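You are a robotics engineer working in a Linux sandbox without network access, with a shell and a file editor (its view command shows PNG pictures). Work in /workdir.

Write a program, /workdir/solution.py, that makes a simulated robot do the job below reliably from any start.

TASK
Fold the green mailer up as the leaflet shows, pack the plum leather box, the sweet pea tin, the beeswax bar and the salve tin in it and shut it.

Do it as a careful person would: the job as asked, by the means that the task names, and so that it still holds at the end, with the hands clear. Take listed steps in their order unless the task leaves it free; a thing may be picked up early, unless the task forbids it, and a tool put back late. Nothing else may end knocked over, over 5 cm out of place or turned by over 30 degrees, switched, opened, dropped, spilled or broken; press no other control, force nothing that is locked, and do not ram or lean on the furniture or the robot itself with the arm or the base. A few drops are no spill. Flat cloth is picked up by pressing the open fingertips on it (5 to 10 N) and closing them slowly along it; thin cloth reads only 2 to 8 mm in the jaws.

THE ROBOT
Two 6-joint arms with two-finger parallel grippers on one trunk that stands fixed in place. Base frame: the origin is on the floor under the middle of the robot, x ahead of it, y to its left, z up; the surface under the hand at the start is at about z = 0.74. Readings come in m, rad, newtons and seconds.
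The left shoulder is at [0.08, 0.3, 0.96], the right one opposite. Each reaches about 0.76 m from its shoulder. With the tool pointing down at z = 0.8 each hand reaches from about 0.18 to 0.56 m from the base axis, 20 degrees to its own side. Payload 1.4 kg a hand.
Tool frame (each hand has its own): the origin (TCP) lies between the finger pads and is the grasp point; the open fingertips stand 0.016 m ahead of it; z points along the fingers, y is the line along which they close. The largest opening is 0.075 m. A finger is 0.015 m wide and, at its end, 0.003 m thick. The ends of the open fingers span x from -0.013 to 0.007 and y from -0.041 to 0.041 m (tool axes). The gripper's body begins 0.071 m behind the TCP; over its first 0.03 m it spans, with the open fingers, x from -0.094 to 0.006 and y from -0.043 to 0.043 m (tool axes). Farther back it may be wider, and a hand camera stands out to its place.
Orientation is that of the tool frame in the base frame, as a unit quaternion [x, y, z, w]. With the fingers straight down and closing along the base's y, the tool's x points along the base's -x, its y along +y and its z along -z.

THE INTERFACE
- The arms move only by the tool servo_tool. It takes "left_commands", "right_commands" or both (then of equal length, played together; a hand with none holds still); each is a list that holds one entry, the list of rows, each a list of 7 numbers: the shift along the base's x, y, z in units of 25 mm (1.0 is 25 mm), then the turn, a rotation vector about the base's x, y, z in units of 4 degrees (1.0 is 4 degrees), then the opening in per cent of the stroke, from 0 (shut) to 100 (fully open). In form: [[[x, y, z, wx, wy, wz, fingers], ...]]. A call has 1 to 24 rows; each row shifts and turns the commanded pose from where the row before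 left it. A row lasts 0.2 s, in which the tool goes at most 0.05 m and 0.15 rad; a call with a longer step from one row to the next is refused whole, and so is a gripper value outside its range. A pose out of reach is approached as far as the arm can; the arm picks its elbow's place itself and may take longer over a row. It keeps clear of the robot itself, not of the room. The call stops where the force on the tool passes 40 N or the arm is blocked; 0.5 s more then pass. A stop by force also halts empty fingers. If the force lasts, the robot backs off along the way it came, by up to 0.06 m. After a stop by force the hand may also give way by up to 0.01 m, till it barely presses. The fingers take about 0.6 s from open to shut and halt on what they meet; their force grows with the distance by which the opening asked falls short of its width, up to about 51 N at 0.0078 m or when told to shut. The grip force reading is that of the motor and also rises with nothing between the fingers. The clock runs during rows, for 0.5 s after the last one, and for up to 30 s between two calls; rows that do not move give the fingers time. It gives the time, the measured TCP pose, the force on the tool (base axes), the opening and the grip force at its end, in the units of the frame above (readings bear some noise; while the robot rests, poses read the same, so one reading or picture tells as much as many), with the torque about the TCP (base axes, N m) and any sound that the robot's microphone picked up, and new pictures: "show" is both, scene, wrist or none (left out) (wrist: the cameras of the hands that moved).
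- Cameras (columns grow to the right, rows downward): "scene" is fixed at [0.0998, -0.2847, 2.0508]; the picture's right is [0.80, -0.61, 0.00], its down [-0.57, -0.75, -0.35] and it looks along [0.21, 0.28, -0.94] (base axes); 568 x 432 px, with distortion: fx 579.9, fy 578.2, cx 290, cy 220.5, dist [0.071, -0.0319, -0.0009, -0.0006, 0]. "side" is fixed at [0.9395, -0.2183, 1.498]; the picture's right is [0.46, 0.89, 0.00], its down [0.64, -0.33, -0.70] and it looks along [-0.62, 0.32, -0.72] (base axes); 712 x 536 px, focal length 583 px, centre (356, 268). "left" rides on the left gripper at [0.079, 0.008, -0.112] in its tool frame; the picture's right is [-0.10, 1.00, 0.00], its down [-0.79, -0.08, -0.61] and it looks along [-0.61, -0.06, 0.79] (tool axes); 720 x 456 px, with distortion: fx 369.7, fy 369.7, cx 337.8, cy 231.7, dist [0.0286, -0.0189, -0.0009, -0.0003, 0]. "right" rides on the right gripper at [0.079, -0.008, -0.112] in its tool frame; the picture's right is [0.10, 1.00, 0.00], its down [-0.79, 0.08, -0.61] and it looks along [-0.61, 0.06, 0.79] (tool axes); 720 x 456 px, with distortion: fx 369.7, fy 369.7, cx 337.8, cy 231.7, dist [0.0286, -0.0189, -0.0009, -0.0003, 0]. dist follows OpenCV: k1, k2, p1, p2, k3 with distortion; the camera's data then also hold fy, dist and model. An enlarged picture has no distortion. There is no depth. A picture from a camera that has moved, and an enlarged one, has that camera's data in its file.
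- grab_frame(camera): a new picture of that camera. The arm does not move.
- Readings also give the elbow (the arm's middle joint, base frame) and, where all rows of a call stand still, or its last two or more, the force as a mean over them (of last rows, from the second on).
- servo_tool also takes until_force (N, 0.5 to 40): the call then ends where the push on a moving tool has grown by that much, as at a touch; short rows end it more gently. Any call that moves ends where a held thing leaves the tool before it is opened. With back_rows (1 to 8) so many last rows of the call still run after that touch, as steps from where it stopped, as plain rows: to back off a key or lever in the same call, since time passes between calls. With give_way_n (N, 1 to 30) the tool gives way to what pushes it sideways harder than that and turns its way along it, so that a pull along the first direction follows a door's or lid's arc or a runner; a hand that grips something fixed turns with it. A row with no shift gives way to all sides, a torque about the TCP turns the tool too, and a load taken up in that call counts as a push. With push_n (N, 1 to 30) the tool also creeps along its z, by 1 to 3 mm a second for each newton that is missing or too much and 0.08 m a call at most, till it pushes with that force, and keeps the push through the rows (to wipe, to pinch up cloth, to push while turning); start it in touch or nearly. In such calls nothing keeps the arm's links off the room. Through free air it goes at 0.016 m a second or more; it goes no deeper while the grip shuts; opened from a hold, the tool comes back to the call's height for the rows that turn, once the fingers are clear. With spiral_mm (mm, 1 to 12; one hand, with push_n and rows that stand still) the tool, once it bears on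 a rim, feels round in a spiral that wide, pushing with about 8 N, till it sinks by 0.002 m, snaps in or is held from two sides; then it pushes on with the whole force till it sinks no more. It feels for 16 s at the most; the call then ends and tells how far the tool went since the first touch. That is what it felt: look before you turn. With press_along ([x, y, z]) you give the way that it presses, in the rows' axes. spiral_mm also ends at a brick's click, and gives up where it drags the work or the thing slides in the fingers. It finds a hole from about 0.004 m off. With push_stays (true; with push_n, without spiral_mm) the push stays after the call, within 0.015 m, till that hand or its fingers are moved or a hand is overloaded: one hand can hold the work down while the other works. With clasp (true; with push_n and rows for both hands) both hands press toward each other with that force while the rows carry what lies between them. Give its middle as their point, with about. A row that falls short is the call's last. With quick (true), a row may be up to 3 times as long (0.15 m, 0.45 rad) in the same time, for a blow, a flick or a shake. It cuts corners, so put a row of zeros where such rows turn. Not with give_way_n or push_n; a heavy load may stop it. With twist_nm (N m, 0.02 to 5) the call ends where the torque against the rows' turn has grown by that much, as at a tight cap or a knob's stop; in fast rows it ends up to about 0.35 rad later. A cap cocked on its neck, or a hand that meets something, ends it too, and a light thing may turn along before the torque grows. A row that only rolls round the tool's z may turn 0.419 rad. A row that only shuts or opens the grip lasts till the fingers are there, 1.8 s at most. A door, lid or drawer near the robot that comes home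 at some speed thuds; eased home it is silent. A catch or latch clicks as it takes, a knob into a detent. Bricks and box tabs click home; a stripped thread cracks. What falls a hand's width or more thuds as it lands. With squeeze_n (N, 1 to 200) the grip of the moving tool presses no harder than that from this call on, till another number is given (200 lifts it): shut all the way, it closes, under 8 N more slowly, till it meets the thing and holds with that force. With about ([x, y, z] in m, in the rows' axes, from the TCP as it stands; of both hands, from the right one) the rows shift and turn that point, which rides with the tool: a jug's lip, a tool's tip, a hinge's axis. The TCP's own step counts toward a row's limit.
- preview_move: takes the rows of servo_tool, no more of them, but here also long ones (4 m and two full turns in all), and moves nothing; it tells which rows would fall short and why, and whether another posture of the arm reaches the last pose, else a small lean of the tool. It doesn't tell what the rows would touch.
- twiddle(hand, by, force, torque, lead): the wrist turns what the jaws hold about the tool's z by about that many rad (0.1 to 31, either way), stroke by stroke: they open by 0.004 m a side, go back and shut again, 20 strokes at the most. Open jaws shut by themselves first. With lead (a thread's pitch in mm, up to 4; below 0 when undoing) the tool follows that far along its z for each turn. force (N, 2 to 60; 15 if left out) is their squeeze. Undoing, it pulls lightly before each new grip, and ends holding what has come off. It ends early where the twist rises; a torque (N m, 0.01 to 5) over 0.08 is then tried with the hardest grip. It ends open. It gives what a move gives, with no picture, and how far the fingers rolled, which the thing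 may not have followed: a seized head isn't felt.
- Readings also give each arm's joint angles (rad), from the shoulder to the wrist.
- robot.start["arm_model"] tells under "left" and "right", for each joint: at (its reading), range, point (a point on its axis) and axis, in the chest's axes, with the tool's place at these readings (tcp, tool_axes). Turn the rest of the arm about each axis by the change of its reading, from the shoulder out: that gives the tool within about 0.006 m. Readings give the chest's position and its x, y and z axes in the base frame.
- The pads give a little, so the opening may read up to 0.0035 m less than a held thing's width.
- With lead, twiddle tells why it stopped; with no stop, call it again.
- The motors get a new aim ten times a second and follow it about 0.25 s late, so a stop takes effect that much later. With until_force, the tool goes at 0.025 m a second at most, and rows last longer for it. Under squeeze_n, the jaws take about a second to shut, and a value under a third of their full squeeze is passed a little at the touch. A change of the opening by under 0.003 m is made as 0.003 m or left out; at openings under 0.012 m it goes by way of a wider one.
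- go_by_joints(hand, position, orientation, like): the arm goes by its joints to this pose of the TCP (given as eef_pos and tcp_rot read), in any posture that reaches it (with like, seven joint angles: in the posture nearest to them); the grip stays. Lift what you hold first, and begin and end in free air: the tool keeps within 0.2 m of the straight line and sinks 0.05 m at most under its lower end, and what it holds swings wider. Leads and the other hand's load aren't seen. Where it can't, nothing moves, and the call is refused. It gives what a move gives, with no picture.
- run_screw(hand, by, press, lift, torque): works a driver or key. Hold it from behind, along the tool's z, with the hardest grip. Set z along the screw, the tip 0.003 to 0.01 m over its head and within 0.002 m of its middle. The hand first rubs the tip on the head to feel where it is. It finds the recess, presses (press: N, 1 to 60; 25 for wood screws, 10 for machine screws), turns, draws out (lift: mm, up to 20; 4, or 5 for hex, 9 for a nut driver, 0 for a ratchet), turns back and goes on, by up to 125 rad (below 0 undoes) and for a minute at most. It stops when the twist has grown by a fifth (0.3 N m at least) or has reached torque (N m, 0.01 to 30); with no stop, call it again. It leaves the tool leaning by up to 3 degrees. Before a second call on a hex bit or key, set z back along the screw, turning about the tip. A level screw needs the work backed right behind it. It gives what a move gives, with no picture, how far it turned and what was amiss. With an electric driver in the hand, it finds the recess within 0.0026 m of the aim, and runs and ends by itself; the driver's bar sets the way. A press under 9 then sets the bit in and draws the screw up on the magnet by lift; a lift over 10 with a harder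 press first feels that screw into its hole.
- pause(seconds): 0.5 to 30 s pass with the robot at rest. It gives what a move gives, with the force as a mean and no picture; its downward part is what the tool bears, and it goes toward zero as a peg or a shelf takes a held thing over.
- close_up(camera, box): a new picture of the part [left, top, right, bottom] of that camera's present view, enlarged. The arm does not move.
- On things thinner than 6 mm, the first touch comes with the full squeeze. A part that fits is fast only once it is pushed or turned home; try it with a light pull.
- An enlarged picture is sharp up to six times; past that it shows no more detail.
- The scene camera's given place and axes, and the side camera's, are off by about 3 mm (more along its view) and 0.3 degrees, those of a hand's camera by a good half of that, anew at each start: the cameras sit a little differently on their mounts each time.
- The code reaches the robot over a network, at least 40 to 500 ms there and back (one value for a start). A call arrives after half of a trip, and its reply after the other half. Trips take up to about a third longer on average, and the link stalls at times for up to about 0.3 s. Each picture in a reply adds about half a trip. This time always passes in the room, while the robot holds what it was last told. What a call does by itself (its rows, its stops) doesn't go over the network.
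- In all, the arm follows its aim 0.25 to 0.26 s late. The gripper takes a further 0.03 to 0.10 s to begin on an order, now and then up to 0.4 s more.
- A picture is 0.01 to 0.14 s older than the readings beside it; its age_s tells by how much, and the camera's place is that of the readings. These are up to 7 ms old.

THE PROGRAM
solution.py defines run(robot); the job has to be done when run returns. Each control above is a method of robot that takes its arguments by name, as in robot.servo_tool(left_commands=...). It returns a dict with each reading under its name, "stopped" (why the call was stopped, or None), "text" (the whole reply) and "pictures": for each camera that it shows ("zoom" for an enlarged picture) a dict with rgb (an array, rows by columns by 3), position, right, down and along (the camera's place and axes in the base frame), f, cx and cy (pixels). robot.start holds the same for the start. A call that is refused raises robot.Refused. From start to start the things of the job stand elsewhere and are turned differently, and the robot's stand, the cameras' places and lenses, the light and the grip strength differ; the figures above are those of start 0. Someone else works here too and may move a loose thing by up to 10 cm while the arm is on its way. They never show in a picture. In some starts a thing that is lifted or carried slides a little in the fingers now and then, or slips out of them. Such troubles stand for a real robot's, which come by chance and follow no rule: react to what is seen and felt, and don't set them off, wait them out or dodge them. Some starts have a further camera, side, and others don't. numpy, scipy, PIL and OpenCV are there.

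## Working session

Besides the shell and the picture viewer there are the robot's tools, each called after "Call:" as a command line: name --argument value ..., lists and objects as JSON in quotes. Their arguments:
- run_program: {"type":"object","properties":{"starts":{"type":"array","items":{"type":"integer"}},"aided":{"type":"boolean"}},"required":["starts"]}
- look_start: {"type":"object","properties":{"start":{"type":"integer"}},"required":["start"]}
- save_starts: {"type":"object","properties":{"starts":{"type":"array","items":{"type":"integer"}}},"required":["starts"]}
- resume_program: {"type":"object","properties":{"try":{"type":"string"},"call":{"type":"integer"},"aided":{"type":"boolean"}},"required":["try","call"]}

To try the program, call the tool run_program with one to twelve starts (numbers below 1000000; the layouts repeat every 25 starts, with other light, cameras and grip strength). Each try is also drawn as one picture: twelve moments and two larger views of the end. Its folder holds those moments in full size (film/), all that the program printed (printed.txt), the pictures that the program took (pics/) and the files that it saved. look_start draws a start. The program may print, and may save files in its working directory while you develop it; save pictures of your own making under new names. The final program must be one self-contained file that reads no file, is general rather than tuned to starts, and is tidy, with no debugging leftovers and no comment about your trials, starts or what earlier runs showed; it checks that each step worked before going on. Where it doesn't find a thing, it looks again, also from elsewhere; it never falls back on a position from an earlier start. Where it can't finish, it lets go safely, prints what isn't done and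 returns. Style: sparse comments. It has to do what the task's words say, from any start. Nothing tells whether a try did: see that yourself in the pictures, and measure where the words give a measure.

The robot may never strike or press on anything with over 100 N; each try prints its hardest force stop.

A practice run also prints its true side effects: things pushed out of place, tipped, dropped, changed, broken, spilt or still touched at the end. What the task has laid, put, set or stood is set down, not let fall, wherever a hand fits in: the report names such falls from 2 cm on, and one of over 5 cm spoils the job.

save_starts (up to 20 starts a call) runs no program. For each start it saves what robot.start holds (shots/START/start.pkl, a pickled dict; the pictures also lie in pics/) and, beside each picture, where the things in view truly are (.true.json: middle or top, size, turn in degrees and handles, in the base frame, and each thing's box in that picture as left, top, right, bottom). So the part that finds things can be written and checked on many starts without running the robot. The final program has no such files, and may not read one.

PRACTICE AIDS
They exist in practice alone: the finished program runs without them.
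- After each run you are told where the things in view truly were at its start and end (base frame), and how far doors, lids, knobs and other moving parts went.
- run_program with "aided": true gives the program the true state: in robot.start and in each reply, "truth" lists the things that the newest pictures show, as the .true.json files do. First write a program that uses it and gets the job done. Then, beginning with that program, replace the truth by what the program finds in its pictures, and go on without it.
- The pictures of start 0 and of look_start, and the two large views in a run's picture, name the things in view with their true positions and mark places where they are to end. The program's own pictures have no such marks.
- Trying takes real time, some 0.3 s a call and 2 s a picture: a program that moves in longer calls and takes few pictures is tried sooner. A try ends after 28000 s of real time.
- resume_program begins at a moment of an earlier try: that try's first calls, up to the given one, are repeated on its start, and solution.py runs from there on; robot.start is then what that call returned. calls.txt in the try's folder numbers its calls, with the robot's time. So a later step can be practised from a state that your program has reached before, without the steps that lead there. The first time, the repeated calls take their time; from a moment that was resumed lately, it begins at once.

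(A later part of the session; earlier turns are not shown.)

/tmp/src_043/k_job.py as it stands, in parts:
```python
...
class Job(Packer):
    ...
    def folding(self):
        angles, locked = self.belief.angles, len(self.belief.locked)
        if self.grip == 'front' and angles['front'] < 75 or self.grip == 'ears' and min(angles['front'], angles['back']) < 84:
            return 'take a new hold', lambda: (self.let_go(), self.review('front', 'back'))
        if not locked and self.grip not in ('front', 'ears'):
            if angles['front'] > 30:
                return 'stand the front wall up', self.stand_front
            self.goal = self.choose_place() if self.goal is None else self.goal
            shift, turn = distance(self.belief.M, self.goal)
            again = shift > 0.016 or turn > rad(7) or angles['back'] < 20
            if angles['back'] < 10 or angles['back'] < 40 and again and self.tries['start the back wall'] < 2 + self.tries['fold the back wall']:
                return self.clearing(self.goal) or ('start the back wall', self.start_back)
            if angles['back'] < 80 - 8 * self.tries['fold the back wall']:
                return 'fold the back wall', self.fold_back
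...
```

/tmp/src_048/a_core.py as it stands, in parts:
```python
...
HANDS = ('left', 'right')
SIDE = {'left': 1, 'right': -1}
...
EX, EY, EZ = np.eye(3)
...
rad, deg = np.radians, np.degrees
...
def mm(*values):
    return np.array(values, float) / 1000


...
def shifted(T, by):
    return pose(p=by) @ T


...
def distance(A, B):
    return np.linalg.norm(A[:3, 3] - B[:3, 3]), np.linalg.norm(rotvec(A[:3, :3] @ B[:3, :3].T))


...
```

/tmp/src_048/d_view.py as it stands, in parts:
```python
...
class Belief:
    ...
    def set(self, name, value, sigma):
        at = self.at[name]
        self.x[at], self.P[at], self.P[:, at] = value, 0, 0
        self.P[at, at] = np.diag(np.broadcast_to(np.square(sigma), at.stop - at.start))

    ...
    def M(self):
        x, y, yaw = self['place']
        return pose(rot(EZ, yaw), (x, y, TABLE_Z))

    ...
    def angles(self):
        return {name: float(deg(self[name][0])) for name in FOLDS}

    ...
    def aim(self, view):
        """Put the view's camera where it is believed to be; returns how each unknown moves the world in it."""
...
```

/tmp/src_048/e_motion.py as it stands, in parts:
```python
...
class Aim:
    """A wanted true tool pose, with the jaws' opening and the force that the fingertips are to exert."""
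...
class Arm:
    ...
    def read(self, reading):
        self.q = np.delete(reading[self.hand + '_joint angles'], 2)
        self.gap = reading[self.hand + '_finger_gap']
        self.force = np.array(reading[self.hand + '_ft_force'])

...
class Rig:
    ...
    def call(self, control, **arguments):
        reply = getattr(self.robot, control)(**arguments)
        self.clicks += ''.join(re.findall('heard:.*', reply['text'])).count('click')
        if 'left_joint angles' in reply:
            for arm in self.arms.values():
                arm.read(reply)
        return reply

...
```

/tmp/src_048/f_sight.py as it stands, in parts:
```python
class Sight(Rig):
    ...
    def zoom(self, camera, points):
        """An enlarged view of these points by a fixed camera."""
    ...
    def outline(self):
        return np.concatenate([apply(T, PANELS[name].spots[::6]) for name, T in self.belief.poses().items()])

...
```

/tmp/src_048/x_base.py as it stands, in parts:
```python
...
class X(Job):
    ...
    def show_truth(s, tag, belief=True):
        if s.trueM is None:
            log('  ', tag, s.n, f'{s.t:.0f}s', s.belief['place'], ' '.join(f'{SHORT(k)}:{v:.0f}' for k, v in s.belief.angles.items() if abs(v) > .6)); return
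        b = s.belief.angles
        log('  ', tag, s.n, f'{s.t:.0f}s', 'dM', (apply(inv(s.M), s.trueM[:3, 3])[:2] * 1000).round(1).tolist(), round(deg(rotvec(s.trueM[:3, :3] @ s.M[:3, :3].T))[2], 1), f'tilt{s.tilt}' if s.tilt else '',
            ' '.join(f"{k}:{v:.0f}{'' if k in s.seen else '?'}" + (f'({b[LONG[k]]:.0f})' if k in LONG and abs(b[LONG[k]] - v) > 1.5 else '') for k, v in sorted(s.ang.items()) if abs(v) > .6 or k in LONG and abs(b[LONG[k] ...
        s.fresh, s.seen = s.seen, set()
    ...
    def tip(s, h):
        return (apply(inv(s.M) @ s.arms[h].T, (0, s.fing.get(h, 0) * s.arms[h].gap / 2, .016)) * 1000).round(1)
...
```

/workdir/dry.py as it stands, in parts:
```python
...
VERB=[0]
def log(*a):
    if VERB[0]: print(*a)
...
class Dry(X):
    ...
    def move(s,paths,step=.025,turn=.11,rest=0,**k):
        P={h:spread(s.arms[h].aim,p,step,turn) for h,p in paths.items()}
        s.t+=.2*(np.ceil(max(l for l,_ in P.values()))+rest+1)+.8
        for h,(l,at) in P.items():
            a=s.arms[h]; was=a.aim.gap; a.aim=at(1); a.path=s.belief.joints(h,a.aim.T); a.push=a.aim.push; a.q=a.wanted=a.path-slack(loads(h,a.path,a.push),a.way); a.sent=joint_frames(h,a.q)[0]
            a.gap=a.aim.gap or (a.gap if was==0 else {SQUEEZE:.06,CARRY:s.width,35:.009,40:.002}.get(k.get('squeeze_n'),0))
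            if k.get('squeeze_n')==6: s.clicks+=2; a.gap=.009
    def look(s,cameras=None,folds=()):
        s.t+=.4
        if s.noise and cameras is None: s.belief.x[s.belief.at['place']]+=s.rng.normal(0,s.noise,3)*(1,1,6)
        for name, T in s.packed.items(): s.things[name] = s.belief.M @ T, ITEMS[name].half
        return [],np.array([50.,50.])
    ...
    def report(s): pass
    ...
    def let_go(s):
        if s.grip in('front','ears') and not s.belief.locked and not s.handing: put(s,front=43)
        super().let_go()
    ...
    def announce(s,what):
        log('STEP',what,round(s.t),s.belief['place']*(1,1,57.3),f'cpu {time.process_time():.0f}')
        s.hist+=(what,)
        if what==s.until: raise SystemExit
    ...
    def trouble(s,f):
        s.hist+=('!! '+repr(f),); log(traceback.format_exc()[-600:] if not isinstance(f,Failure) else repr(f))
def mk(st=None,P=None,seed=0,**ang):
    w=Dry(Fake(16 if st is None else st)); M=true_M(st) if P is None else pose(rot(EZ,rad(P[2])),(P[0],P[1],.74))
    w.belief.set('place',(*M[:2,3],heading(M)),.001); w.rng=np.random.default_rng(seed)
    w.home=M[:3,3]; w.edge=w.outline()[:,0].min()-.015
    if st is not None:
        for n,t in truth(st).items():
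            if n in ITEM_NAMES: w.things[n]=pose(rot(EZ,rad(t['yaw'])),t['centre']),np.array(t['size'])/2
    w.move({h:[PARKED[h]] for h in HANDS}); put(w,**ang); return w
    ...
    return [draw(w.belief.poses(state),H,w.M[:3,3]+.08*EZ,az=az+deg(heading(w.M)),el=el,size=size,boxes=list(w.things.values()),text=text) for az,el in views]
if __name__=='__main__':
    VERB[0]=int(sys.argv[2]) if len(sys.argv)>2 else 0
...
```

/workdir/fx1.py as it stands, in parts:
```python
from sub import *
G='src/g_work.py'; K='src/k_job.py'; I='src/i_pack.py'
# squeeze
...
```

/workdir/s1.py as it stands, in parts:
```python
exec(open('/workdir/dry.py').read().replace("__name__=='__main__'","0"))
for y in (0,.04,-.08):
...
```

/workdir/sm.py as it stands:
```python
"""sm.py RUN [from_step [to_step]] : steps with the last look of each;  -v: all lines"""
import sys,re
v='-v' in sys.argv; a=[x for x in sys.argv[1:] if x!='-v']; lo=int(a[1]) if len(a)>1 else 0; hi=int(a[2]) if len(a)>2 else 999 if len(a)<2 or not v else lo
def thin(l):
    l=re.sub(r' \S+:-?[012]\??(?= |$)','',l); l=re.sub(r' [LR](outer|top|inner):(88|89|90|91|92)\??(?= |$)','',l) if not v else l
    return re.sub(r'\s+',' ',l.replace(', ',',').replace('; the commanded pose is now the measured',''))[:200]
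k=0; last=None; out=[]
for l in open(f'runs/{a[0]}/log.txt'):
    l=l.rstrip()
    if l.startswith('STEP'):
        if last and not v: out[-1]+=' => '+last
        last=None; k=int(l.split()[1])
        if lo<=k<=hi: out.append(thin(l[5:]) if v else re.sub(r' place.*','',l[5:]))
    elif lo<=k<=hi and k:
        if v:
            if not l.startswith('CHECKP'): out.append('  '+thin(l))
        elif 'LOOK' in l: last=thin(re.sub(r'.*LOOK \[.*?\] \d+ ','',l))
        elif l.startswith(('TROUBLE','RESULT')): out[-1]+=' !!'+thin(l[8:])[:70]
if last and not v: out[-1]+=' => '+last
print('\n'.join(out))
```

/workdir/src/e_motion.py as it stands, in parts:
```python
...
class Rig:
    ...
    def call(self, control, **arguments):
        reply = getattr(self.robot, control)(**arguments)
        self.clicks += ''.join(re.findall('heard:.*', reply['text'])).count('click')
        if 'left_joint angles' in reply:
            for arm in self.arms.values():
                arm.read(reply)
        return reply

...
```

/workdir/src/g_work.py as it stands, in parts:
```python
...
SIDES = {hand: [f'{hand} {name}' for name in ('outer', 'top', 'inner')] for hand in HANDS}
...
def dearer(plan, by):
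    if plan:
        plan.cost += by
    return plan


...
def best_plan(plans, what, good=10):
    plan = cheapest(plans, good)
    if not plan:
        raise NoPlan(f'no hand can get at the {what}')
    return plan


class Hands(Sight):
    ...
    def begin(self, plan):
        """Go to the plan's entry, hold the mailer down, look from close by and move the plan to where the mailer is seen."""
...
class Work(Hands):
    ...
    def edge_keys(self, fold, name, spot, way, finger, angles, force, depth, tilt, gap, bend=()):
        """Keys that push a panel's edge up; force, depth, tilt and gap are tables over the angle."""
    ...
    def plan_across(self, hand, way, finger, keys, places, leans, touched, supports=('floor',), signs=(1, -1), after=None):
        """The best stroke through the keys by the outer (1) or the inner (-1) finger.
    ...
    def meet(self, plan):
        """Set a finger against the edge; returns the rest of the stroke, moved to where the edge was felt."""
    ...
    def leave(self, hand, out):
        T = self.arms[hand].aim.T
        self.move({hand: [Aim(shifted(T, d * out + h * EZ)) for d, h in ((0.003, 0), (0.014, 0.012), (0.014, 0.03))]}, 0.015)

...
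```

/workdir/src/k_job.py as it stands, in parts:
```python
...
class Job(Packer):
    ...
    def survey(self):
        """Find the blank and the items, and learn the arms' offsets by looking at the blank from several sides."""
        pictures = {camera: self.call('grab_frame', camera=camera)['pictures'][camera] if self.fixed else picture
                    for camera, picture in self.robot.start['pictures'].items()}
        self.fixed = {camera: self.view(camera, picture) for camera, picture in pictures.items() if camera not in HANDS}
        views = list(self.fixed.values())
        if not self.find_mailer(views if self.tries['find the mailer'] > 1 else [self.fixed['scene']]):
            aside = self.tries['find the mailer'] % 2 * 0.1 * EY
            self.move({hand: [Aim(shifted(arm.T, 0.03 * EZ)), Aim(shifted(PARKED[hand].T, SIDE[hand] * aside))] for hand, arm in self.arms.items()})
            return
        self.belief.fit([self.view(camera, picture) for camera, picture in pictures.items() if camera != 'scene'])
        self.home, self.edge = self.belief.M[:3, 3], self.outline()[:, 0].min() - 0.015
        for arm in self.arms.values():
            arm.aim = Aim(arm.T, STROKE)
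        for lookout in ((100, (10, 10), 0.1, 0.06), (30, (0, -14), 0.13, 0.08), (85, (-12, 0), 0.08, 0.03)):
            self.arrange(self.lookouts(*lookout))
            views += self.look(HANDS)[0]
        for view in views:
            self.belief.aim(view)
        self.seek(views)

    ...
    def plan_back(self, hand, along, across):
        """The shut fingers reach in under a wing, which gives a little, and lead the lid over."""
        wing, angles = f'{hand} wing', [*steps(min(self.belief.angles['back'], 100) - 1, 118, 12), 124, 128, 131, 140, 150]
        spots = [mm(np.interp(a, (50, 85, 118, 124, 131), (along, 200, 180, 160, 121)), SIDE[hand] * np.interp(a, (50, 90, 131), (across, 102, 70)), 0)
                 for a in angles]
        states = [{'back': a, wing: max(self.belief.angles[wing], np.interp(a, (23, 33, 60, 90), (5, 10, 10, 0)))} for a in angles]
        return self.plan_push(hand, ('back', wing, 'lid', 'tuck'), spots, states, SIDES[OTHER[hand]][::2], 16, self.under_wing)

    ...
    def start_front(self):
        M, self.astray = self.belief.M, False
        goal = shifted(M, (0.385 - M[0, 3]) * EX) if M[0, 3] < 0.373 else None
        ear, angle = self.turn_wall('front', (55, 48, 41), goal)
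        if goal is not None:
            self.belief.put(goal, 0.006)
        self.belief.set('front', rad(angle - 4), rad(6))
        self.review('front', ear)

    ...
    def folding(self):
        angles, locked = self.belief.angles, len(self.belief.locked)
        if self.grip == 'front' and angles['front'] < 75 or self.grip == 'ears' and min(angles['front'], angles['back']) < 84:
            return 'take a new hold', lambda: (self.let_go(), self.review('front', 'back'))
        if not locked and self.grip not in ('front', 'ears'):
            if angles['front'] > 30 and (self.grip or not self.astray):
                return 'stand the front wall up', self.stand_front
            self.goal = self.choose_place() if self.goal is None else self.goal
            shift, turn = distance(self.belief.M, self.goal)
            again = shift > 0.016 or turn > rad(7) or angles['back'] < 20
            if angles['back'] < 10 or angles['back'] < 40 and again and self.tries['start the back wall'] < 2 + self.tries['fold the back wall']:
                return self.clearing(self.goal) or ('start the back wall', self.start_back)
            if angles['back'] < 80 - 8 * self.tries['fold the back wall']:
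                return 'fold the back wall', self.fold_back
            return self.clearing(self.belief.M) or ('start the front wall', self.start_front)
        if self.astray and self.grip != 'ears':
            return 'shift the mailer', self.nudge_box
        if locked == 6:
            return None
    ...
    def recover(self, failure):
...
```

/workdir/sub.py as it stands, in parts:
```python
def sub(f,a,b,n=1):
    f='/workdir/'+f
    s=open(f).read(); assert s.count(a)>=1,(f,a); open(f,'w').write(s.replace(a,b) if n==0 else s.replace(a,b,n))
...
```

```bash
cd /workdir; cat > fx2.py <<'EOF'
from sub import *
K='src/k_job.py'
sub(K,"            if angles['front'] > 30 and (self.grip or not self.astray):","            if angles['front'] > 30:")
sub(K,"goal = shifted(M, (0.385 - M[0, 3]) * EX) if M[0, 3] < 0.373 else None","goal = shifted(M, (0.393 - M[0, 3]) * EX) if M[0, 3] < 0.38 else None")
EOF
python3 fx2.py; cp exp.py exp_full.py; cat > exp.py <<'EOF'
def peek(x, hand, tag):
    for c in x.fixed: x.zoom(c, x.outline())
    if not {hand[0].upper() + k for k in ('outer', 'top', 'inner')} <= x.seen: x.call('grab_frame', camera=hand)
    seen = set(x.seen); x.show_truth(tag); return seen
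def edge_z(x, hand):
    k = hand[0].upper(); o, t, i = (rad(x.ang.get(k + n, 0)) for n in ('outer', 'top', 'inner'))
    return 68 * np.sin(o) + 7 * np.sin(o + t) + 65 * np.sin(o + t + i)
def one_pry(x, hand, force, tilt, speed, lean):
    outer, top, inner = SIDES[hand]; way = SIDE[hand] * EY
    for n in SIDES[hand]: x.belief.set(n, 0, .01)
    keys = x.edge_keys(outer, inner, 0.2483 * way, way, 1, (0, 4, 9), ((10, 35, 60), (force, 2.8, 1.5)), ((24, 56), (0, 12)), ([0], [tilt]), ([0], [60]), (top, inner))
    plan = x.plan_across(hand, way, 1, keys, [(v, 0) for v in mm(-16, -8, 0, 8, 16)], [(-SIDE[hand] * a, -SIDE[hand] * a, (a - lean) ** 2) for a in range(-4, 13, 4)], SIDES[hand])
    if not plan: log('NOPLAN'); return
    arc = x.meet(plan); x.grip = 'press'
    out = SIDE[hand] * x.M[:3, 1]
    if arc:
        T0 = x.arms[hand].aim.T
        x.move({hand: arc}, speed / 1000)
        seen = peek(x, hand, 'UP'); z = edge_z(x, hand)
        log('PRY', hand, force, tilt, speed, lean, round(z), int(hand[0].upper() + 'inner' in seen), [x.ang.get(hand[0].upper() + n) for n in ('outer', 'top', 'inner')], round(x.tip(hand)[2]))
        if z > 20:
            x.move({hand: [Aim(shifted(T0, -.001 * EZ), push=-3 * out - 1.5 * EZ)]}, .012)
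        T = x.arms[hand].aim.T
        x.move({hand: [Aim(shifted(T, .012 * out)), Aim(shifted(plan.entry.T, 0 * EZ))]}, .015)
        peek(x, hand, 'DOWN')
        if edge_z(x, hand) > .8:
            on = shifted(plan.path[1].T, -.02 * out + .003 * EZ)
            x.move({hand: [Aim(shifted(on, .04 * EZ)), Aim(shifted(on, .012 * EZ))]}, .02)
            x.move({hand: [Aim(on), Aim(on, push=-3 * EZ, rows=2), Aim(on, rows=1), Aim(plan.entry.T, rows=3)]}, .008)
            peek(x, hand, 'FLAT')
    else:
        x.leave(hand, out)
def back_plan(x, hands=HANDS):
    return best_plan((dearer(x.plan_back(hand, *spot), extra) for *spot, extra in ((200, 112, 0), (185, 107, 15)) for hand in hands), 'lid', 85)
def snap(x, hand, tag):
    x.call('grab_frame', camera=hand); x.report(); log(tag, hand, x.n, {k: x.ang.get(k) for k in ('back', 'lid', hand[0].upper() + 'wing')})
@guard
def run(robot):
    x = X(robot); rng = np.random.default_rng(int(abs(robot.start['left_joint angles'][0]) * 1e5) + int(time.time()) % 1000)
    for what, step in iter(x.next_step, None):
        if what == 'fold the back wall' or x.t > 170: break
        x.tries[what] += 1; x.announce(what)
        try: step()
        except Exception as f: x.trouble(f); x.recover(f)
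    try:
        plan = back_plan(x); hand = plan.hand; path = x.begin(plan); entry = x.arms[hand].aim
        log('BACK', hand, plan.cost, [round(s['back']) for s in plan.states[:5]], [deg(distance(a.T, b.T)[1]).round() for a, b in zip([entry] + path, path[:5])])
        for speed in (14, 0, 14):
            x.move({hand: path[:1]}, .008)
            if speed:
                x.move({hand: path[1:4]}, speed / 1000); snap(x, hand, f'REP{speed}')
            else:
                snap(x, hand, 'STEP0')
                for k in (1, 2, 3): x.move({hand: path[k:k + 1]}, .01); snap(x, hand, f'STEP{k}')
            x.move({hand: [Aim(a.T) for a in path[2::-1]] + [entry]}, .014); snap(x, hand, 'OUT')
    except Exception as f: x.trouble(f); x.recover(f)
    combos = list(product((2.5, 3.5, 4.5), (5, 9), (9, 18), (0, 12))); rng.shuffle(combos)
    for j, hand in enumerate(HANDS):
        try:
            x.grip = None; x.let_go()
            for force, tilt, speed, lean in combos[6 * j:6 * j + 6]:
                if x.t < 330: one_pry(x, hand, force, tilt, speed, lean)
        except Exception as f: x.trouble(f); x.grip = None; x.recover(f)
    x.grip = None; x.let_go()
    for hand in HANDS:
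        for n in SIDES[hand]: x.belief.set(n, 0, .05)
    x.look(); plan = back_plan(x); hand = plan.hand; path = x.begin(plan)
    x.move({hand: path[:1]}, .008)
    for k in (1, 4, 6, 8):
        x.move({hand: path[k:k + (3 if k == 1 else 2)]}, .014); snap(x, hand, f'FULL{k}')
EOF
./mk.sh exp.py; cat > s2.py <<'EOF'
exec(open('/workdir/dry.py').read().replace("__name__=='__main__'","0")); VERB[0]=1
src=open('exp.py').read().replace('@guard\n','')
exec(src)
def peek(x,h,t): x.ang={h[0].upper()+'outer':9}; return set()
def snap(x,h,t): log(t,x.t)
def X(r):
    w=mk(9); w.ang={}; w.fing={}; return w
class R: start={'left_joint angles':[.3]}
run(R)
EOF
time python3 s2.py 2>&1 | cut -c1-150 | tail -70
```

```text
wall clock 14:23:07
STEP start the back wall 3 [ 0.378 -0.022 15.001] cpu 1
   hoist right back 69 6 (-1, 8)
   across right 0 0.0 (((0.088), 0), -1, (0, 0, 0.0))
   plan right 0 0 4.2 [100.  32.  19.]
   miss [-0.2 -0.   0. ]
   hoist right back 69 6 (-1, 8)
   plan left 3 0 53.6 [ -22. -194.   18.]
BACK left 56.71932751742078 [26, 38, 49, 61, 72] [np.float64(12.0), np.float64(2.0), np.float64(11.0), np.float64(13.0), np.float64(13.0)]
REP14 60.99999999999999
OUT 64.19999999999999
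STEP0 66.79999999999998
STEP1 68.39999999999998
STEP2 69.99999999999997
STEP3 71.59999999999997
OUT 74.79999999999997
REP14 79.79999999999997
OUT 82.99999999999997
   across left 0 0 (((-0.016), 0), 1, (-12, -12, 0))
   plan left 0 0 4.0 [ 25. -64.  19.]
   miss [-0.1  0.  -0. ]
PRY left 2.5 5 18 12 22 0 [9, None, None] 42
   across left 0 0 (((-0.016), 0), 1, (-12, -12, 0))
   miss [-0.1  0.  -0. ]
PRY left 2.5 9 9 12 22 0 [9, None, None] 44
   across left 0 0 (((-0.016), 0), 1, (-12, -12, 0))
   miss [-0.1  0.  -0. ]
PRY left 4.5 9 9 12 22 0 [9, None, None] 44
   across left 0 0 (((-0.016), 0), 1, (0, 0, 0))
   miss [-0.1  0.  -0. ]
PRY left 2.5 9 9 0 22 0 [9, None, None] 43
   across left 0 0 (((-0.016), 0), 1, (0, 0, 0))
   miss [-0.1  0.  -0. ]
PRY left 2.5 9 18 0 22 0 [9, None, None] 43
   across left 0 0 (((-0.016), 0), 1, (-12, -12, 0))
   miss [-0.1  0.  -0. ]
PRY left 4.5 9 18 12 22 0 [9, None, None] 44
   across right 0 0 (((-0.016), 0), -1, (0, 0, 0))
   plan right 0 0 4.0 [-25. -64.  19.]
   miss [-0.1 -0.   0. ]
PRY right 2.5 5 18 0 22 0 [9, None, None] 41
   across right 0 0 (((-0.016), 0), -1, (0, 0, 0))
   miss [-0.1 -0.   0. ]
PRY right 3.5 9 18 0 22 0 [9, None, None] 43
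   across right 0 0 (((-0.016), 0), -1, (0, 0, 0))
   miss [-0.1 -0.   0. ]
PRY right 4.5 9 18 0 22 0 [9, None, None] 43
   across right 0 0 (((-0.016), 0), -1, (0, 0, 0))
   miss [-0.1 -0.   0. ]
PRY right 4.5 9 9 0 22 0 [9, None, None] 43
   across right 0 0 (((-0.016), 0), -1, (12, 12, 0))
   miss [-0.1 -0.  -0. ]
PRY right 2.5 5 9 12 22 0 [9, None, None] 42
   across right 0 0 (((-0.016), 0), -1, (12, 12, 0))
   miss [-0.1 -0.  -0. ]
PRY right 2.5 9 18 12 22 0 [9, None, None] 44
   plan left 3 0 53.6 [ -22. -194.   18.]
FULL1 319.0000000000001
FULL4 321.2000000000001
FULL6 323.2000000000001
FULL8 325.0000000000001
real	0m12.771s
user	0m12.084s
sys	0m0.485s
```

```bash
cd /workdir; for d in runs/048_* runs/043_*; do python3 sm.py $(basename $d) | grep -E "fold the back wall" | sed -E 's/.*(back:[-0-9?()]+).*/\1/' | tr '\n' ' '; echo $d; done
```

```text
back:17? back:76 runs/048_start104
back:75 runs/048_start106
back:19 back:19 back:74 runs/048_start109
back:78 runs/048_start110
back:145?(74) runs/048_start118
back:19 back:76 runs/048_start121
back:74 runs/048_start125
back:71 back:77 runs/048_start126
back:20 back:72 runs/048_start133
back:74 back:144?(79) runs/048_start145
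back:77 back:146?(82) runs/048_start148
back:73 back:79 runs/048_start149
back:72 back:145?(79) runs/043_start102
back:17 back:77 runs/043_start104
back:17 back:74 runs/043_start106
back:17 back:17 back:72 runs/043_start109
back:16? back:16 back:16 runs/043_start110
back:24? back:75 runs/043_start111
back:75 runs/043_start112
back:72 runs/043_start114
back:76 runs/043_start115
back:13? back:75 runs/043_start118
back:144?(72) runs/043_start119
back:19 back:14?(17) back:49 back:84 runs/043_start121
```

Call:
run_program --starts '[104,109,121,133,106,110,118,125,126,149]' --aided true

```text
start 104: the program ran to its end; ended at 375 s after 248 calls; force stops 0; side effects: gift box right side is still touched; gift box right inner is still touched; picture: runs/049_start104/film.png
truly, at the start (base frame, m): green mailer middle [0.302, -0.008, 0.741], turned -94.0 degrees; plum leather box middle [0.213, -0.353, 0.749], turned -156.0 degrees; green mailer inside top [0.306, -0.008, 0.743], turned -94.0 degrees; sweet pea tin middle [0.552, 0.236, 0.748], turned -67.0 degrees; beeswax bar middle [0.294, 0.314, 0.748], turned -131.0 degrees; salve tin middle [0.347, -0.422, 0.749], turned -24.0 degrees; green mailer left outer wall middle [0.312, 0.134, 0.741], turned to 0.0 degrees (shut 90.0, open 0.0); green mailer right back ear middle [0.391, -0.15, 0.741], turned to 0.0 degrees (shut 90.0, open 0.0); green mailer right wall top middle [0.289, -0.187, 0.741], turned to 0.0 degrees (shut 90.0, open 0.0); green mailer right outer wall middle [0.292, -0.15, 0.741], turned to 0.0 degrees (shut 90.0, open 0.0); green mailer left wall top middle [0.314, 0.171, 0.741], turned to 0.0 degrees (shut 90.0, open 0.0); green mailer right inner wall middle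 [0.287, -0.224, 0.741], turned to 0.0 degrees (shut 90.0, open 0.0); green mailer left back ear middle [0.41, 0.12, 0.741], turned to 0.0 degrees (shut 90.0, open 0.0); green mailer left front ear middle [0.212, 0.133, 0.741], turned to -0.0 degrees (shut 90.0, open 0.0); green mailer left inner wall middle [0.317, 0.208, 0.741], turned to 0.0 degrees (shut 90.0, open 0.0); green mailer back wall middle [0.402, -0.015, 0.741], turned to -0.0 degrees (shut 90.0, open 0.0)
truly, at the end (base frame, m): green mailer middle [0.383, -0.013, 0.742], turned -87.0 degrees; plum leather box middle [0.213, -0.353, 0.749], turned -156.0 degrees; green mailer inside top [0.387, -0.013, 0.743], turned -87.0 degrees; sweet pea tin middle [0.552, 0.237, 0.748], turned -67.0 degrees; beeswax bar middle [0.294, 0.314, 0.748], turned -131.0 degrees; salve tin middle [0.347, -0.422, 0.749], turned -24.0 degrees; green mailer right wall top middle [0.393, -0.193, 0.741], turned to 0.2 degrees (shut 90.0, open 0.0); green mailer right inner wall middle [0.395, -0.23, 0.741], turned to -0.2 degrees (shut 90.0, open 0.0); green mailer right outer wall middle [0.391, -0.155, 0.741], turned to -0.0 degrees (shut 90.0, open 0.0); green mailer right front ear middle [0.291, -0.154, 0.742], turned to 0.7 degrees (shut 90.0, open 0.0); green mailer left outer wall middle [0.375, 0.129, 0.742], turned to -0.0 degrees (shut 90.0, open 0.0); green mailer left back ear middle [0.473, 0.127, 0.751], turned to -0.3 degrees (shut 90.0, open 0.0); green mailer left wall top middle [0.372, 0.166, 0.742], turned to 1.0 degrees (shut 90.0, open 0.0); green mailer right back ear middle [0.486, -0.141, 0.759], turned to 16.5 degrees (shut 90.0, open 0.0); green mailer back wall middle [0.482, -0.008, 0.751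], turned to 16.8 degrees (shut 90.0, open 0.0); green mailer left front ear middle [0.276, 0.116, 0.743], turned to 1.4 degrees (shut 90.0, open 0.0)
truly, parts that move: green mailer left outer wall turns from 90 (shut) to 0 (open) degrees: 0 at the start, 0 to 9.7 on the way, -0 at the end; green mailer right back ear turns from 90 (shut) to 0 (open) degrees: 0 at the start, 0 to 42.6 on the way, 16.5 at the end; green mailer right wall top turns from 90 (shut) to 0 (open) degrees: 0 at the start, -0.1 to 6 on the way, 0.2 at the end; green mailer right outer wall turns from 90 (shut) to 0 (open) degrees: 0 at the start, -0.4 to 8.5 on the way, -0 at the end; green mailer left wall top turns from 90 (shut) to 0 (open) degrees: 0 at the start, -0.2 to 7.5 on the way, 1 at the end; green mailer right inner wall turns from 90 (shut) to 0 (open) degrees: 0 at the start, -0.2 to 5.5 on the way, -0.2 at the end; green mailer left back ear turns from 90 (shut) to 0 (open) degrees: 0 at the start, -0.3 to 0 on the way, -0.3 at the end; green mailer left front ear turns from 90 (shut) to 0 (open) degrees: -0 at the start, -0 to 1.4 on the way, 1.4 at the end

start 109: the program ran to its end; ended at 308 s after 251 calls; force stops 0; side effects: gift box right side is still touched; gift box right inner is still touched; picture: runs/049_start109/film.png
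truly, at the start (base frame, m): green mailer middle [0.378, -0.022, 0.741], turned -75.0 degrees; plum leather box middle [0.583, -0.204, 0.749], turned -156.0 degrees; green mailer inside top [0.382, -0.021, 0.743], turned -75.0 degrees; sweet pea tin middle [0.564, 0.289, 0.748], turned 128.0 degrees; beeswax bar middle [0.404, 0.32, 0.748], turned -41.0 degrees; salve tin middle [0.308, -0.31, 0.749], turned -7.0 degrees; green mailer left wall top middle [0.331, 0.152, 0.741], turned to 0.0 degrees (shut 90.0, open 0.0); green mailer left inner wall middle [0.321, 0.187, 0.741], turned to 0.0 degrees (shut 90.0, open 0.0); green mailer left outer wall middle [0.341, 0.116, 0.741], turned to 0.0 degrees (shut 90.0, open 0.0); green mailer left front ear middle [0.247, 0.082, 0.741], turned to -0.0 degrees (shut 90.0, open 0.0); green mailer right front ear middle [0.318, -0.178, 0.741], turned to -0.0 degrees (shut 90.0, open 0.0); green mailer front wall middle [0.282, -0.048, 0.741], turned to 0.0 degrees (shut 90.0, open 0.0); green mailer right outer wall middle [0.416, -0.159, 0.741], turned to 0.0 degrees (shut 90.0, open 0.0); green mailer left back ear middle [0.439, 0.134, 0.741], turned to 0.0 degrees (shut 90.0, open 0.0); green mailer right wall top middle [0.426, -0.195, 0.741], turned to 0.0 degrees (shut 90.0, open 0.0); green mailer right inner wall middle [0.435, -0.231, 0.741], turned to 0.0 degrees (shut 90.0, open 0.0)
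truly, at the end (base frame, m): green mailer middle [0.39, -0.009, 0.742], turned -87.0 degrees; plum leather box middle [0.583, -0.204, 0.749], turned -156.0 degrees; green mailer inside top [0.394, -0.009, 0.743], turned -87.0 degrees; sweet pea tin middle [0.564, 0.289, 0.748], turned 128.0 degrees; beeswax bar middle [0.404, 0.32, 0.748], turned -41.0 degrees; salve tin middle [0.308, -0.31, 0.749], turned -7.0 degrees; green mailer right wall top middle [0.399, -0.189, 0.741], turned to 0.1 degrees (shut 90.0, open 0.0); green mailer right inner wall middle [0.4, -0.226, 0.741], turned to -0.1 degrees (shut 90.0, open 0.0); green mailer right outer wall middle [0.397, -0.152, 0.741], turned to -0.0 degrees (shut 90.0, open 0.0); green mailer right front ear middle [0.297, -0.149, 0.742], turned to 0.6 degrees (shut 90.0, open 0.0); green mailer left outer wall middle [0.382, 0.133, 0.742], turned to -0.0 degrees (shut 90.0, open 0.0); green mailer left back ear middle [0.481, 0.13, 0.751], turned to -0.2 degrees (shut 90.0, open 0.0); green mailer left wall top middle [0.381, 0.17, 0.742], turned to 1.0 degrees (shut 90.0, open 0.0); green mailer right back ear middle [0.491, -0.138, 0.759], turned to 16.1 degrees (shut 90.0, open 0.0); green mailer back wall middle [0.489, -0.004, 0.752], turned to 17.4 degrees (shut 90.0, open 0.0); green mailer left front ear middle [0.284, 0.121, 0.742], turned to 1.2 degrees (shut 90.0, open 0.0)
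truly, parts that move: green mailer left wall top turns from 90 (shut) to 0 (open) degrees: 0 at the start, -0.1 to 7.5 on the way, 1 at the end; green mailer left inner wall turns from 90 (shut) to 0 (open) degrees: 0 at the start, 0 to 7 on the way, 1.1 at the end; green mailer left outer wall turns from 90 (shut) to 0 (open) degrees: 0 at the start, 0 to 9 on the way, -0 at the end; green mailer left front ear turns from 90 (shut) to 0 (open) degrees: -0 at the start, -0 to 1.2 on the way, 1.2 at the end; green mailer right front ear turns from 90 (shut) to 0 (open) degrees: -0 at the start, -0 to 7.3 on the way, 0.6 at the end; green mailer front wall turns from 90 (shut) to 0 (open) degrees: 0 at the start, 0 to 0.9 on the way, 0.8 at the end; green mailer right outer wall turns from 90 (shut) to 0 (open) degrees: 0 at the start, 0 to 8.9 on the way, -0 at the end; green mailer left back ear turns from 90 (shut) to 0 (open) degrees: 0 at the start, -0.2 to 0 on the way, -0.2 at the end

start 121: the program ran to its end; ended at 374 s after 247 calls; force stops 0; side effects: gift box right side is still touched; gift box right inner is still touched; picture: runs/049_start121/film.png
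truly, at the start (base frame, m): green mailer middle [0.363, -0.022, 0.741], turned -92.0 degrees; plum leather box middle [0.32, -0.372, 0.749], turned -61.0 degrees; green mailer inside top [0.367, -0.022, 0.743], turned -92.0 degrees; sweet pea tin middle [0.674, 0.209, 0.748], turned -10.0 degrees; beeswax bar middle [0.3, 0.339, 0.748], turned -36.0 degrees; salve tin middle [0.444, -0.362, 0.749], turned -3.0 degrees; green mailer left front ear middle [0.268, 0.116, 0.741], turned to -0.0 degrees (shut 90.0, open 0.0); green mailer left outer wall middle [0.367, 0.12, 0.741], turned to 0.0 degrees (shut 90.0, open 0.0); green mailer left wall top middle [0.368, 0.158, 0.741], turned to 0.0 degrees (shut 90.0, open 0.0); green mailer left inner wall middle [0.369, 0.195, 0.741], turned to 0.0 degrees (shut 90.0, open 0.0); green mailer front wall middle [0.263, -0.019, 0.741], turned to 0.0 degrees (shut 90.0, open 0.0); green mailer left back ear middle [0.466, 0.11, 0.741], turned to 0.0 degrees (shut 90.0, open 0.0); green mailer right front ear middle [0.26, -0.154, 0.741], turned to -0.0 degrees (shut 90.0, open 0.0); green mailer right wall top middle [0.358, -0.202, 0.741], turned to 0.0 degrees (shut 90.0, open 0.0); green mailer right outer wall middle [0.359, -0.164, 0.741], turned to 0.0 degrees (shut 90.0, open 0.0); green mailer right inner wall middle [0.357, -0.239, 0.741], turned to 0.0 degrees (shut 90.0, open 0.0)
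truly, at the end (base frame, m): green mailer middle [0.39, -0.015, 0.741], turned -87.0 degrees; plum leather box middle [0.32, -0.372, 0.749], turned -61.0 degrees; green mailer inside top [0.394, -0.015, 0.743], turned -87.0 degrees; sweet pea tin middle [0.674, 0.209, 0.748], turned -10.0 degrees; beeswax bar middle [0.3, 0.339, 0.748], turned -36.0 degrees; salve tin middle [0.444, -0.362, 0.749], turned -3.0 degrees; green mailer right wall top middle [0.398, -0.195, 0.741], turned to 0.3 degrees (shut 90.0, open 0.0); green mailer right inner wall middle [0.4, -0.231, 0.742], turned to -0.3 degrees (shut 90.0, open 0.0); green mailer right outer wall middle [0.396, -0.157, 0.741], turned to -0.0 degrees (shut 90.0, open 0.0); green mailer right front ear middle [0.297, -0.154, 0.742], turned to 0.4 degrees (shut 90.0, open 0.0); green mailer left outer wall middle [0.383, 0.127, 0.742], turned to 0.7 degrees (shut 90.0, open 0.0); green mailer left back ear middle [0.48, 0.124, 0.753], turned to -0.1 degrees (shut 90.0, open 0.0); green mailer left wall top middle [0.381, 0.165, 0.742], turned to -0.8 degrees (shut 90.0, open 0.0); green mailer right back ear middle [0.49, -0.144, 0.762], turned to 17.6 degrees (shut 90.0, open 0.0); green mailer back wall middle [0.488, -0.01, 0.754], turned to 20.9 degrees (shut 90.0, open 0.0); green mailer left front ear middle [0.284, 0.115, 0.742], turned to 0.4 degrees (shut 90.0, open 0.0)
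truly, parts that move: green mailer left front ear turns from 90 (shut) to 0 (open) degrees: -0 at the start, -0 to 0.4 on the way, 0.4 at the end; green mailer left outer wall turns from 90 (shut) to 0 (open) degrees: 0 at the start, 0 to 8.2 on the way, 0.7 at the end; green mailer left wall top turns from 90 (shut) to 0 (open) degrees: 0 at the start, -0.8 to 7.4 on the way, -0.8 at the end; green mailer left inner wall turns from 90 (shut) to 0 (open) degrees: 0 at the start, -0.7 to 6.9 on the way, -0.7 at the end; green mailer front wall turns from 90 (shut) to 0 (open) degrees: 0 at the start, 0 to 0 on the way, 0 at the end; green mailer left back ear turns from 90 (shut) to 0 (open) degrees: 0 at the start, -0.1 to 0 on the way, -0.1 at the end; green mailer right front ear turns from 90 (shut) to 0 (open) degrees: -0 at the start, -0 to 6.5 on the way, 0.4 at the end; green mailer right wall top turns from 90 (shut) to 0 (open) degrees: 0 at the start, -0.1 to 7.5 on the way, 0.3 at the end

start 133: the program ran to its end; ended at 330 s after 261 calls; force stops 0; side effects: gift box right side is still touched; gift box right inner is still touched; picture: runs/049_start133/film.png
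truly, at the start (base frame, m): green mailer middle [0.434, -0.129, 0.741], turned -101.0 degrees; plum leather box middle [0.402, -0.475, 0.749], turned 125.0 degrees; green mailer inside top [0.437, -0.13, 0.743], turned -101.0 degrees; sweet pea tin middle [0.533, 0.19, 0.748], turned 30.0 degrees; beeswax bar middle [0.443, 0.182, 0.748], turned 116.0 degrees; salve tin middle [0.609, -0.376, 0.749], turned 17.0 degrees; green mailer left front ear middle [0.361, 0.022, 0.741], turned to -0.0 degrees (shut 90.0, open 0.0); green mailer right front ear middle [0.311, -0.243, 0.741], turned to -0.0 degrees (shut 90.0, open 0.0); green mailer front wall middle [0.335, -0.11, 0.741], turned to 0.0 degrees (shut 90.0, open 0.0); green mailer right outer wall middle [0.407, -0.269, 0.741], turned to 0.0 degrees (shut 90.0, open 0.0); green mailer right wall top middle [0.4, -0.306, 0.741], turned to 0.0 degrees (shut 90.0, open 0.0); green mailer left outer wall middle [0.46, 0.011, 0.741], turned to 0.0 degrees (shut 90.0, open 0.0); green mailer right inner wall middle [0.393, -0.342, 0.741], turned to 0.0 degrees (shut 90.0, open 0.0); green mailer left wall top middle [0.467, 0.048, 0.741], turned to 0.0 degrees (shut 90.0, open 0.0); green mailer left inner wall middle [0.474, 0.084, 0.741], turned to 0.0 degrees (shut 90.0, open 0.0); green mailer right back ear middle [0.506, -0.28, 0.741], turned to 0.0 degrees (shut 90.0, open 0.0)
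truly, at the end (base frame, m): green mailer middle [0.39, -0.027, 0.742], turned -89.0 degrees; plum leather box middle [0.402, -0.475, 0.749], turned 125.0 degrees; green mailer inside top [0.394, -0.027, 0.743], turned -89.0 degrees; sweet pea tin middle [0.531, 0.19, 0.748], turned 31.0 degrees; beeswax bar middle [0.592, 0.131, 0.748], turned 121.0 degrees; salve tin middle [0.609, -0.376, 0.749], turned 17.0 degrees; green mailer right wall top middle [0.392, -0.207, 0.741], turned to 0.1 degrees (shut 90.0, open 0.0); green mailer right inner wall middle [0.392, -0.244, 0.741], turned to -0.1 degrees (shut 90.0, open 0.0); green mailer right outer wall middle [0.391, -0.17, 0.741], turned to -0.0 degrees (shut 90.0, open 0.0); green mailer right front ear middle [0.292, -0.163, 0.742], turned to 0.7 degrees (shut 90.0, open 0.0); green mailer left outer wall middle [0.389, 0.115, 0.742], turned to -0.0 degrees (shut 90.0, open 0.0); green mailer left back ear middle [0.486, 0.109, 0.752], turned to -0.2 degrees (shut 90.0, open 0.0); green mailer left wall top middle [0.388, 0.153, 0.742], turned to 0.9 degrees (shut 90.0, open 0.0); green mailer right back ear middle [0.485, -0.16, 0.761], turned to 18.2 degrees (shut 90.0, open 0.0); green mailer back wall middle [0.489, -0.026, 0.753], turned to 19.5 degrees (shut 90.0, open 0.0); green mailer left front ear middle [0.29, 0.107, 0.743], turned to 1.3 degrees (shut 90.0, open 0.0)
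truly, parts that move: green mailer left front ear turns from 90 (shut) to 0 (open) degrees: -0 at the start, -0 to 1.3 on the way, 1.3 at the end; green mailer right front ear turns from 90 (shut) to 0 (open) degrees: -0 at the start, -0 to 7.2 on the way, 0.7 at the end; green mailer front wall turns from 90 (shut) to 0 (open) degrees: 0 at the start, 0 to 1.1 on the way, 1.1 at the end; green mailer right outer wall turns from 90 (shut) to 0 (open) degrees: 0 at the start, 0 to 9.6 on the way, -0 at the end; green mailer right wall top turns from 90 (shut) to 0 (open) degrees: 0 at the start, -0.1 to 8.9 on the way, 0.1 at the end; green mailer left outer wall turns from 90 (shut) to 0 (open) degrees: 0 at the start, 0 to 8.9 on the way, -0 at the end; green mailer right inner wall turns from 90 (shut) to 0 (open) degrees: 0 at the start, -0.1 to 8.5 on the way, -0.1 at the end; green mailer left wall top turns from 90 (shut) to 0 (open) degrees: 0 at the start, -0.1 to 7.2 on the way, 0.9 at the end

start 106: the program ran to its end; ended at 344 s after 258 calls; force stops 0; side effects: gift box lid is still touched; gift box right side is still touched; picture: runs/049_start106/film.png
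truly, at the start (base frame, m): green mailer middle [0.415, 0.062, 0.741], turned -81.0 degrees; plum leather box middle [0.373, -0.25, 0.749], turned 156.0 degrees; green mailer inside top [0.419, 0.063, 0.743], turned -81.0 degrees; sweet pea tin middle [0.52, 0.322, 0.748], turned 42.0 degrees; beeswax bar middle [0.615, 0.308, 0.748], turned 116.0 degrees; salve tin middle [0.679, -0.222, 0.749], turned -55.0 degrees; green mailer left wall top middle [0.387, 0.24, 0.741], turned to 0.0 degrees (shut 90.0, open 0.0); green mailer right front ear middle [0.338, -0.086, 0.741], turned to -0.0 degrees (shut 90.0, open 0.0); green mailer left outer wall middle [0.393, 0.203, 0.741], turned to 0.0 degrees (shut 90.0, open 0.0); green mailer left inner wall middle [0.382, 0.276, 0.741], turned to 0.0 degrees (shut 90.0, open 0.0); green mailer left front ear middle [0.296, 0.181, 0.741], turned to -0.0 degrees (shut 90.0, open 0.0); green mailer right wall top middle [0.443, -0.115, 0.741], turned to 0.0 degrees (shut 90.0, open 0.0); green mailer right outer wall middle [0.437, -0.078, 0.741], turned to 0.0 degrees (shut 90.0, open 0.0); green mailer left back ear middle [0.492, 0.211, 0.741], turned to 0.0 degrees (shut 90.0, open 0.0); green mailer right inner wall middle [0.448, -0.152, 0.741], turned to 0.0 degrees (shut 90.0, open 0.0); green mailer front wall middle [0.316, 0.047, 0.741], turned to 0.0 degrees (shut 90.0, open 0.0)
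truly, at the end (base frame, m): green mailer middle [0.389, 0.07, 0.746], turned -88.0 degrees; plum leather box middle [0.373, -0.25, 0.749], turned 156.0 degrees; green mailer inside top [0.393, 0.07, 0.748], turned -88.0 degrees; sweet pea tin middle [0.518, 0.32, 0.748], turned 40.0 degrees; beeswax bar middle [0.622, 0.284, 0.748], turned 115.0 degrees; salve tin middle [0.679, -0.222, 0.749], turned -55.0 degrees; green mailer right wall top middle [0.395, -0.109, 0.741], turned to 8.1 degrees (shut 90.0, open 0.0); green mailer right inner wall middle [0.397, -0.146, 0.742], turned to -0.2 degrees (shut 90.0, open 0.0); green mailer left lid wing middle [0.376, 0.196, 0.852], turned to 1.4 degrees (shut 90.0, open 0.0); green mailer right outer wall middle [0.394, -0.072, 0.746], turned to -10.0 degrees (shut 90.0, open 0.0); green mailer lid middle [0.382, 0.074, 0.857], turned to 10.9 degrees (shut 90.0, open 0.0); green mailer right back ear middle [0.435, -0.061, 0.775], turned to 20.9 degrees (shut 90.0, open 0.0); green mailer left back ear middle [0.435, 0.208, 0.77], turned to -1.0 degrees (shut 90.0, open 0.0); green mailer right front ear middle [0.295, -0.069, 0.753], turned to 1.3 degrees (shut 90.0, open 0.0); green mailer back wall middle [0.439, 0.073, 0.777], turned to 118.3 degrees (shut 90.0, open 0.0); green mailer left outer wall middle [0.383, 0.212, 0.742], turned to 1.5 degrees (shut 90.0, open 0.0)
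truly, parts that move: green mailer left wall top turns from 90 (shut) to 0 (open) degrees: 0 at the start, 0 to 7.3 on the way, -0 at the end; green mailer right front ear turns from 90 (shut) to 0 (open) degrees: -0 at the start, -0 to 7.2 on the way, 1.3 at the end; green mailer left outer wall turns from 90 (shut) to 0 (open) degrees: 0 at the start, 0 to 8.8 on the way, 1.5 at the end; green mailer left inner wall turns from 90 (shut) to 0 (open) degrees: 0 at the start, 0 to 6.7 on the way, 0 at the end; green mailer left front ear turns from 90 (shut) to 0 (open) degrees: -0 at the start, -0 to -0 on the way, -0 at the end; green mailer right wall top turns from 90 (shut) to 0 (open) degrees: 0 at the start, -0.1 to 8.6 on the way, 8.1 at the end; green mailer right outer wall turns from 90 (shut) to 0 (open) degrees: 0 at the start, -10 to 8 on the way, -10 at the end; green mailer left back ear turns from 90 (shut) to 0 (open) degrees: 0 at the start, -1 to 0 on the way, -1 at the end

start 110: the program ran to its end; ended at 376 s after 246 calls; force stops 0; side effects: gift box lid is still touched; gift box right side is still touched; gift box right inner is still touched; picture: runs/049_start110/film.png
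truly, at the start (base frame, m): green mailer middle [0.371, -0.09, 0.741], turned -104.0 degrees; plum leather box middle [0.44, -0.481, 0.749], turned -40.0 degrees; green mailer inside top [0.375, -0.09, 0.743], turned -104.0 degrees; sweet pea tin middle [0.535, 0.183, 0.748], turned -166.0 degrees; beeswax bar middle [0.29, 0.164, 0.748], turned 141.0 degrees; salve tin middle [0.643, -0.333, 0.749], turned 92.0 degrees; green mailer right outer wall middle [0.337, -0.228, 0.741], turned to 0.0 degrees (shut 90.0, open 0.0); green mailer right wall top middle [0.328, -0.264, 0.741], turned to 0.0 degrees (shut 90.0, open 0.0); green mailer left front ear middle [0.306, 0.065, 0.741], turned to -0.0 degrees (shut 90.0, open 0.0); green mailer right inner wall middle [0.32, -0.3, 0.741], turned to 0.0 degrees (shut 90.0, open 0.0); green mailer right front ear middle [0.243, -0.197, 0.741], turned to -0.0 degrees (shut 90.0, open 0.0); green mailer front wall middle [0.273, -0.066, 0.741], turned to 0.0 degrees (shut 90.0, open 0.0); green mailer right back ear middle [0.435, -0.244, 0.741], turned to 0.0 degrees (shut 90.0, open 0.0); green mailer left outer wall middle [0.405, 0.049, 0.741], turned to 0.0 degrees (shut 90.0, open 0.0); green mailer left wall top middle [0.413, 0.085, 0.741], turned to 0.0 degrees (shut 90.0, open 0.0); green mailer left inner wall middle [0.422, 0.121, 0.741], turned to 0.0 degrees (shut 90.0, open 0.0)
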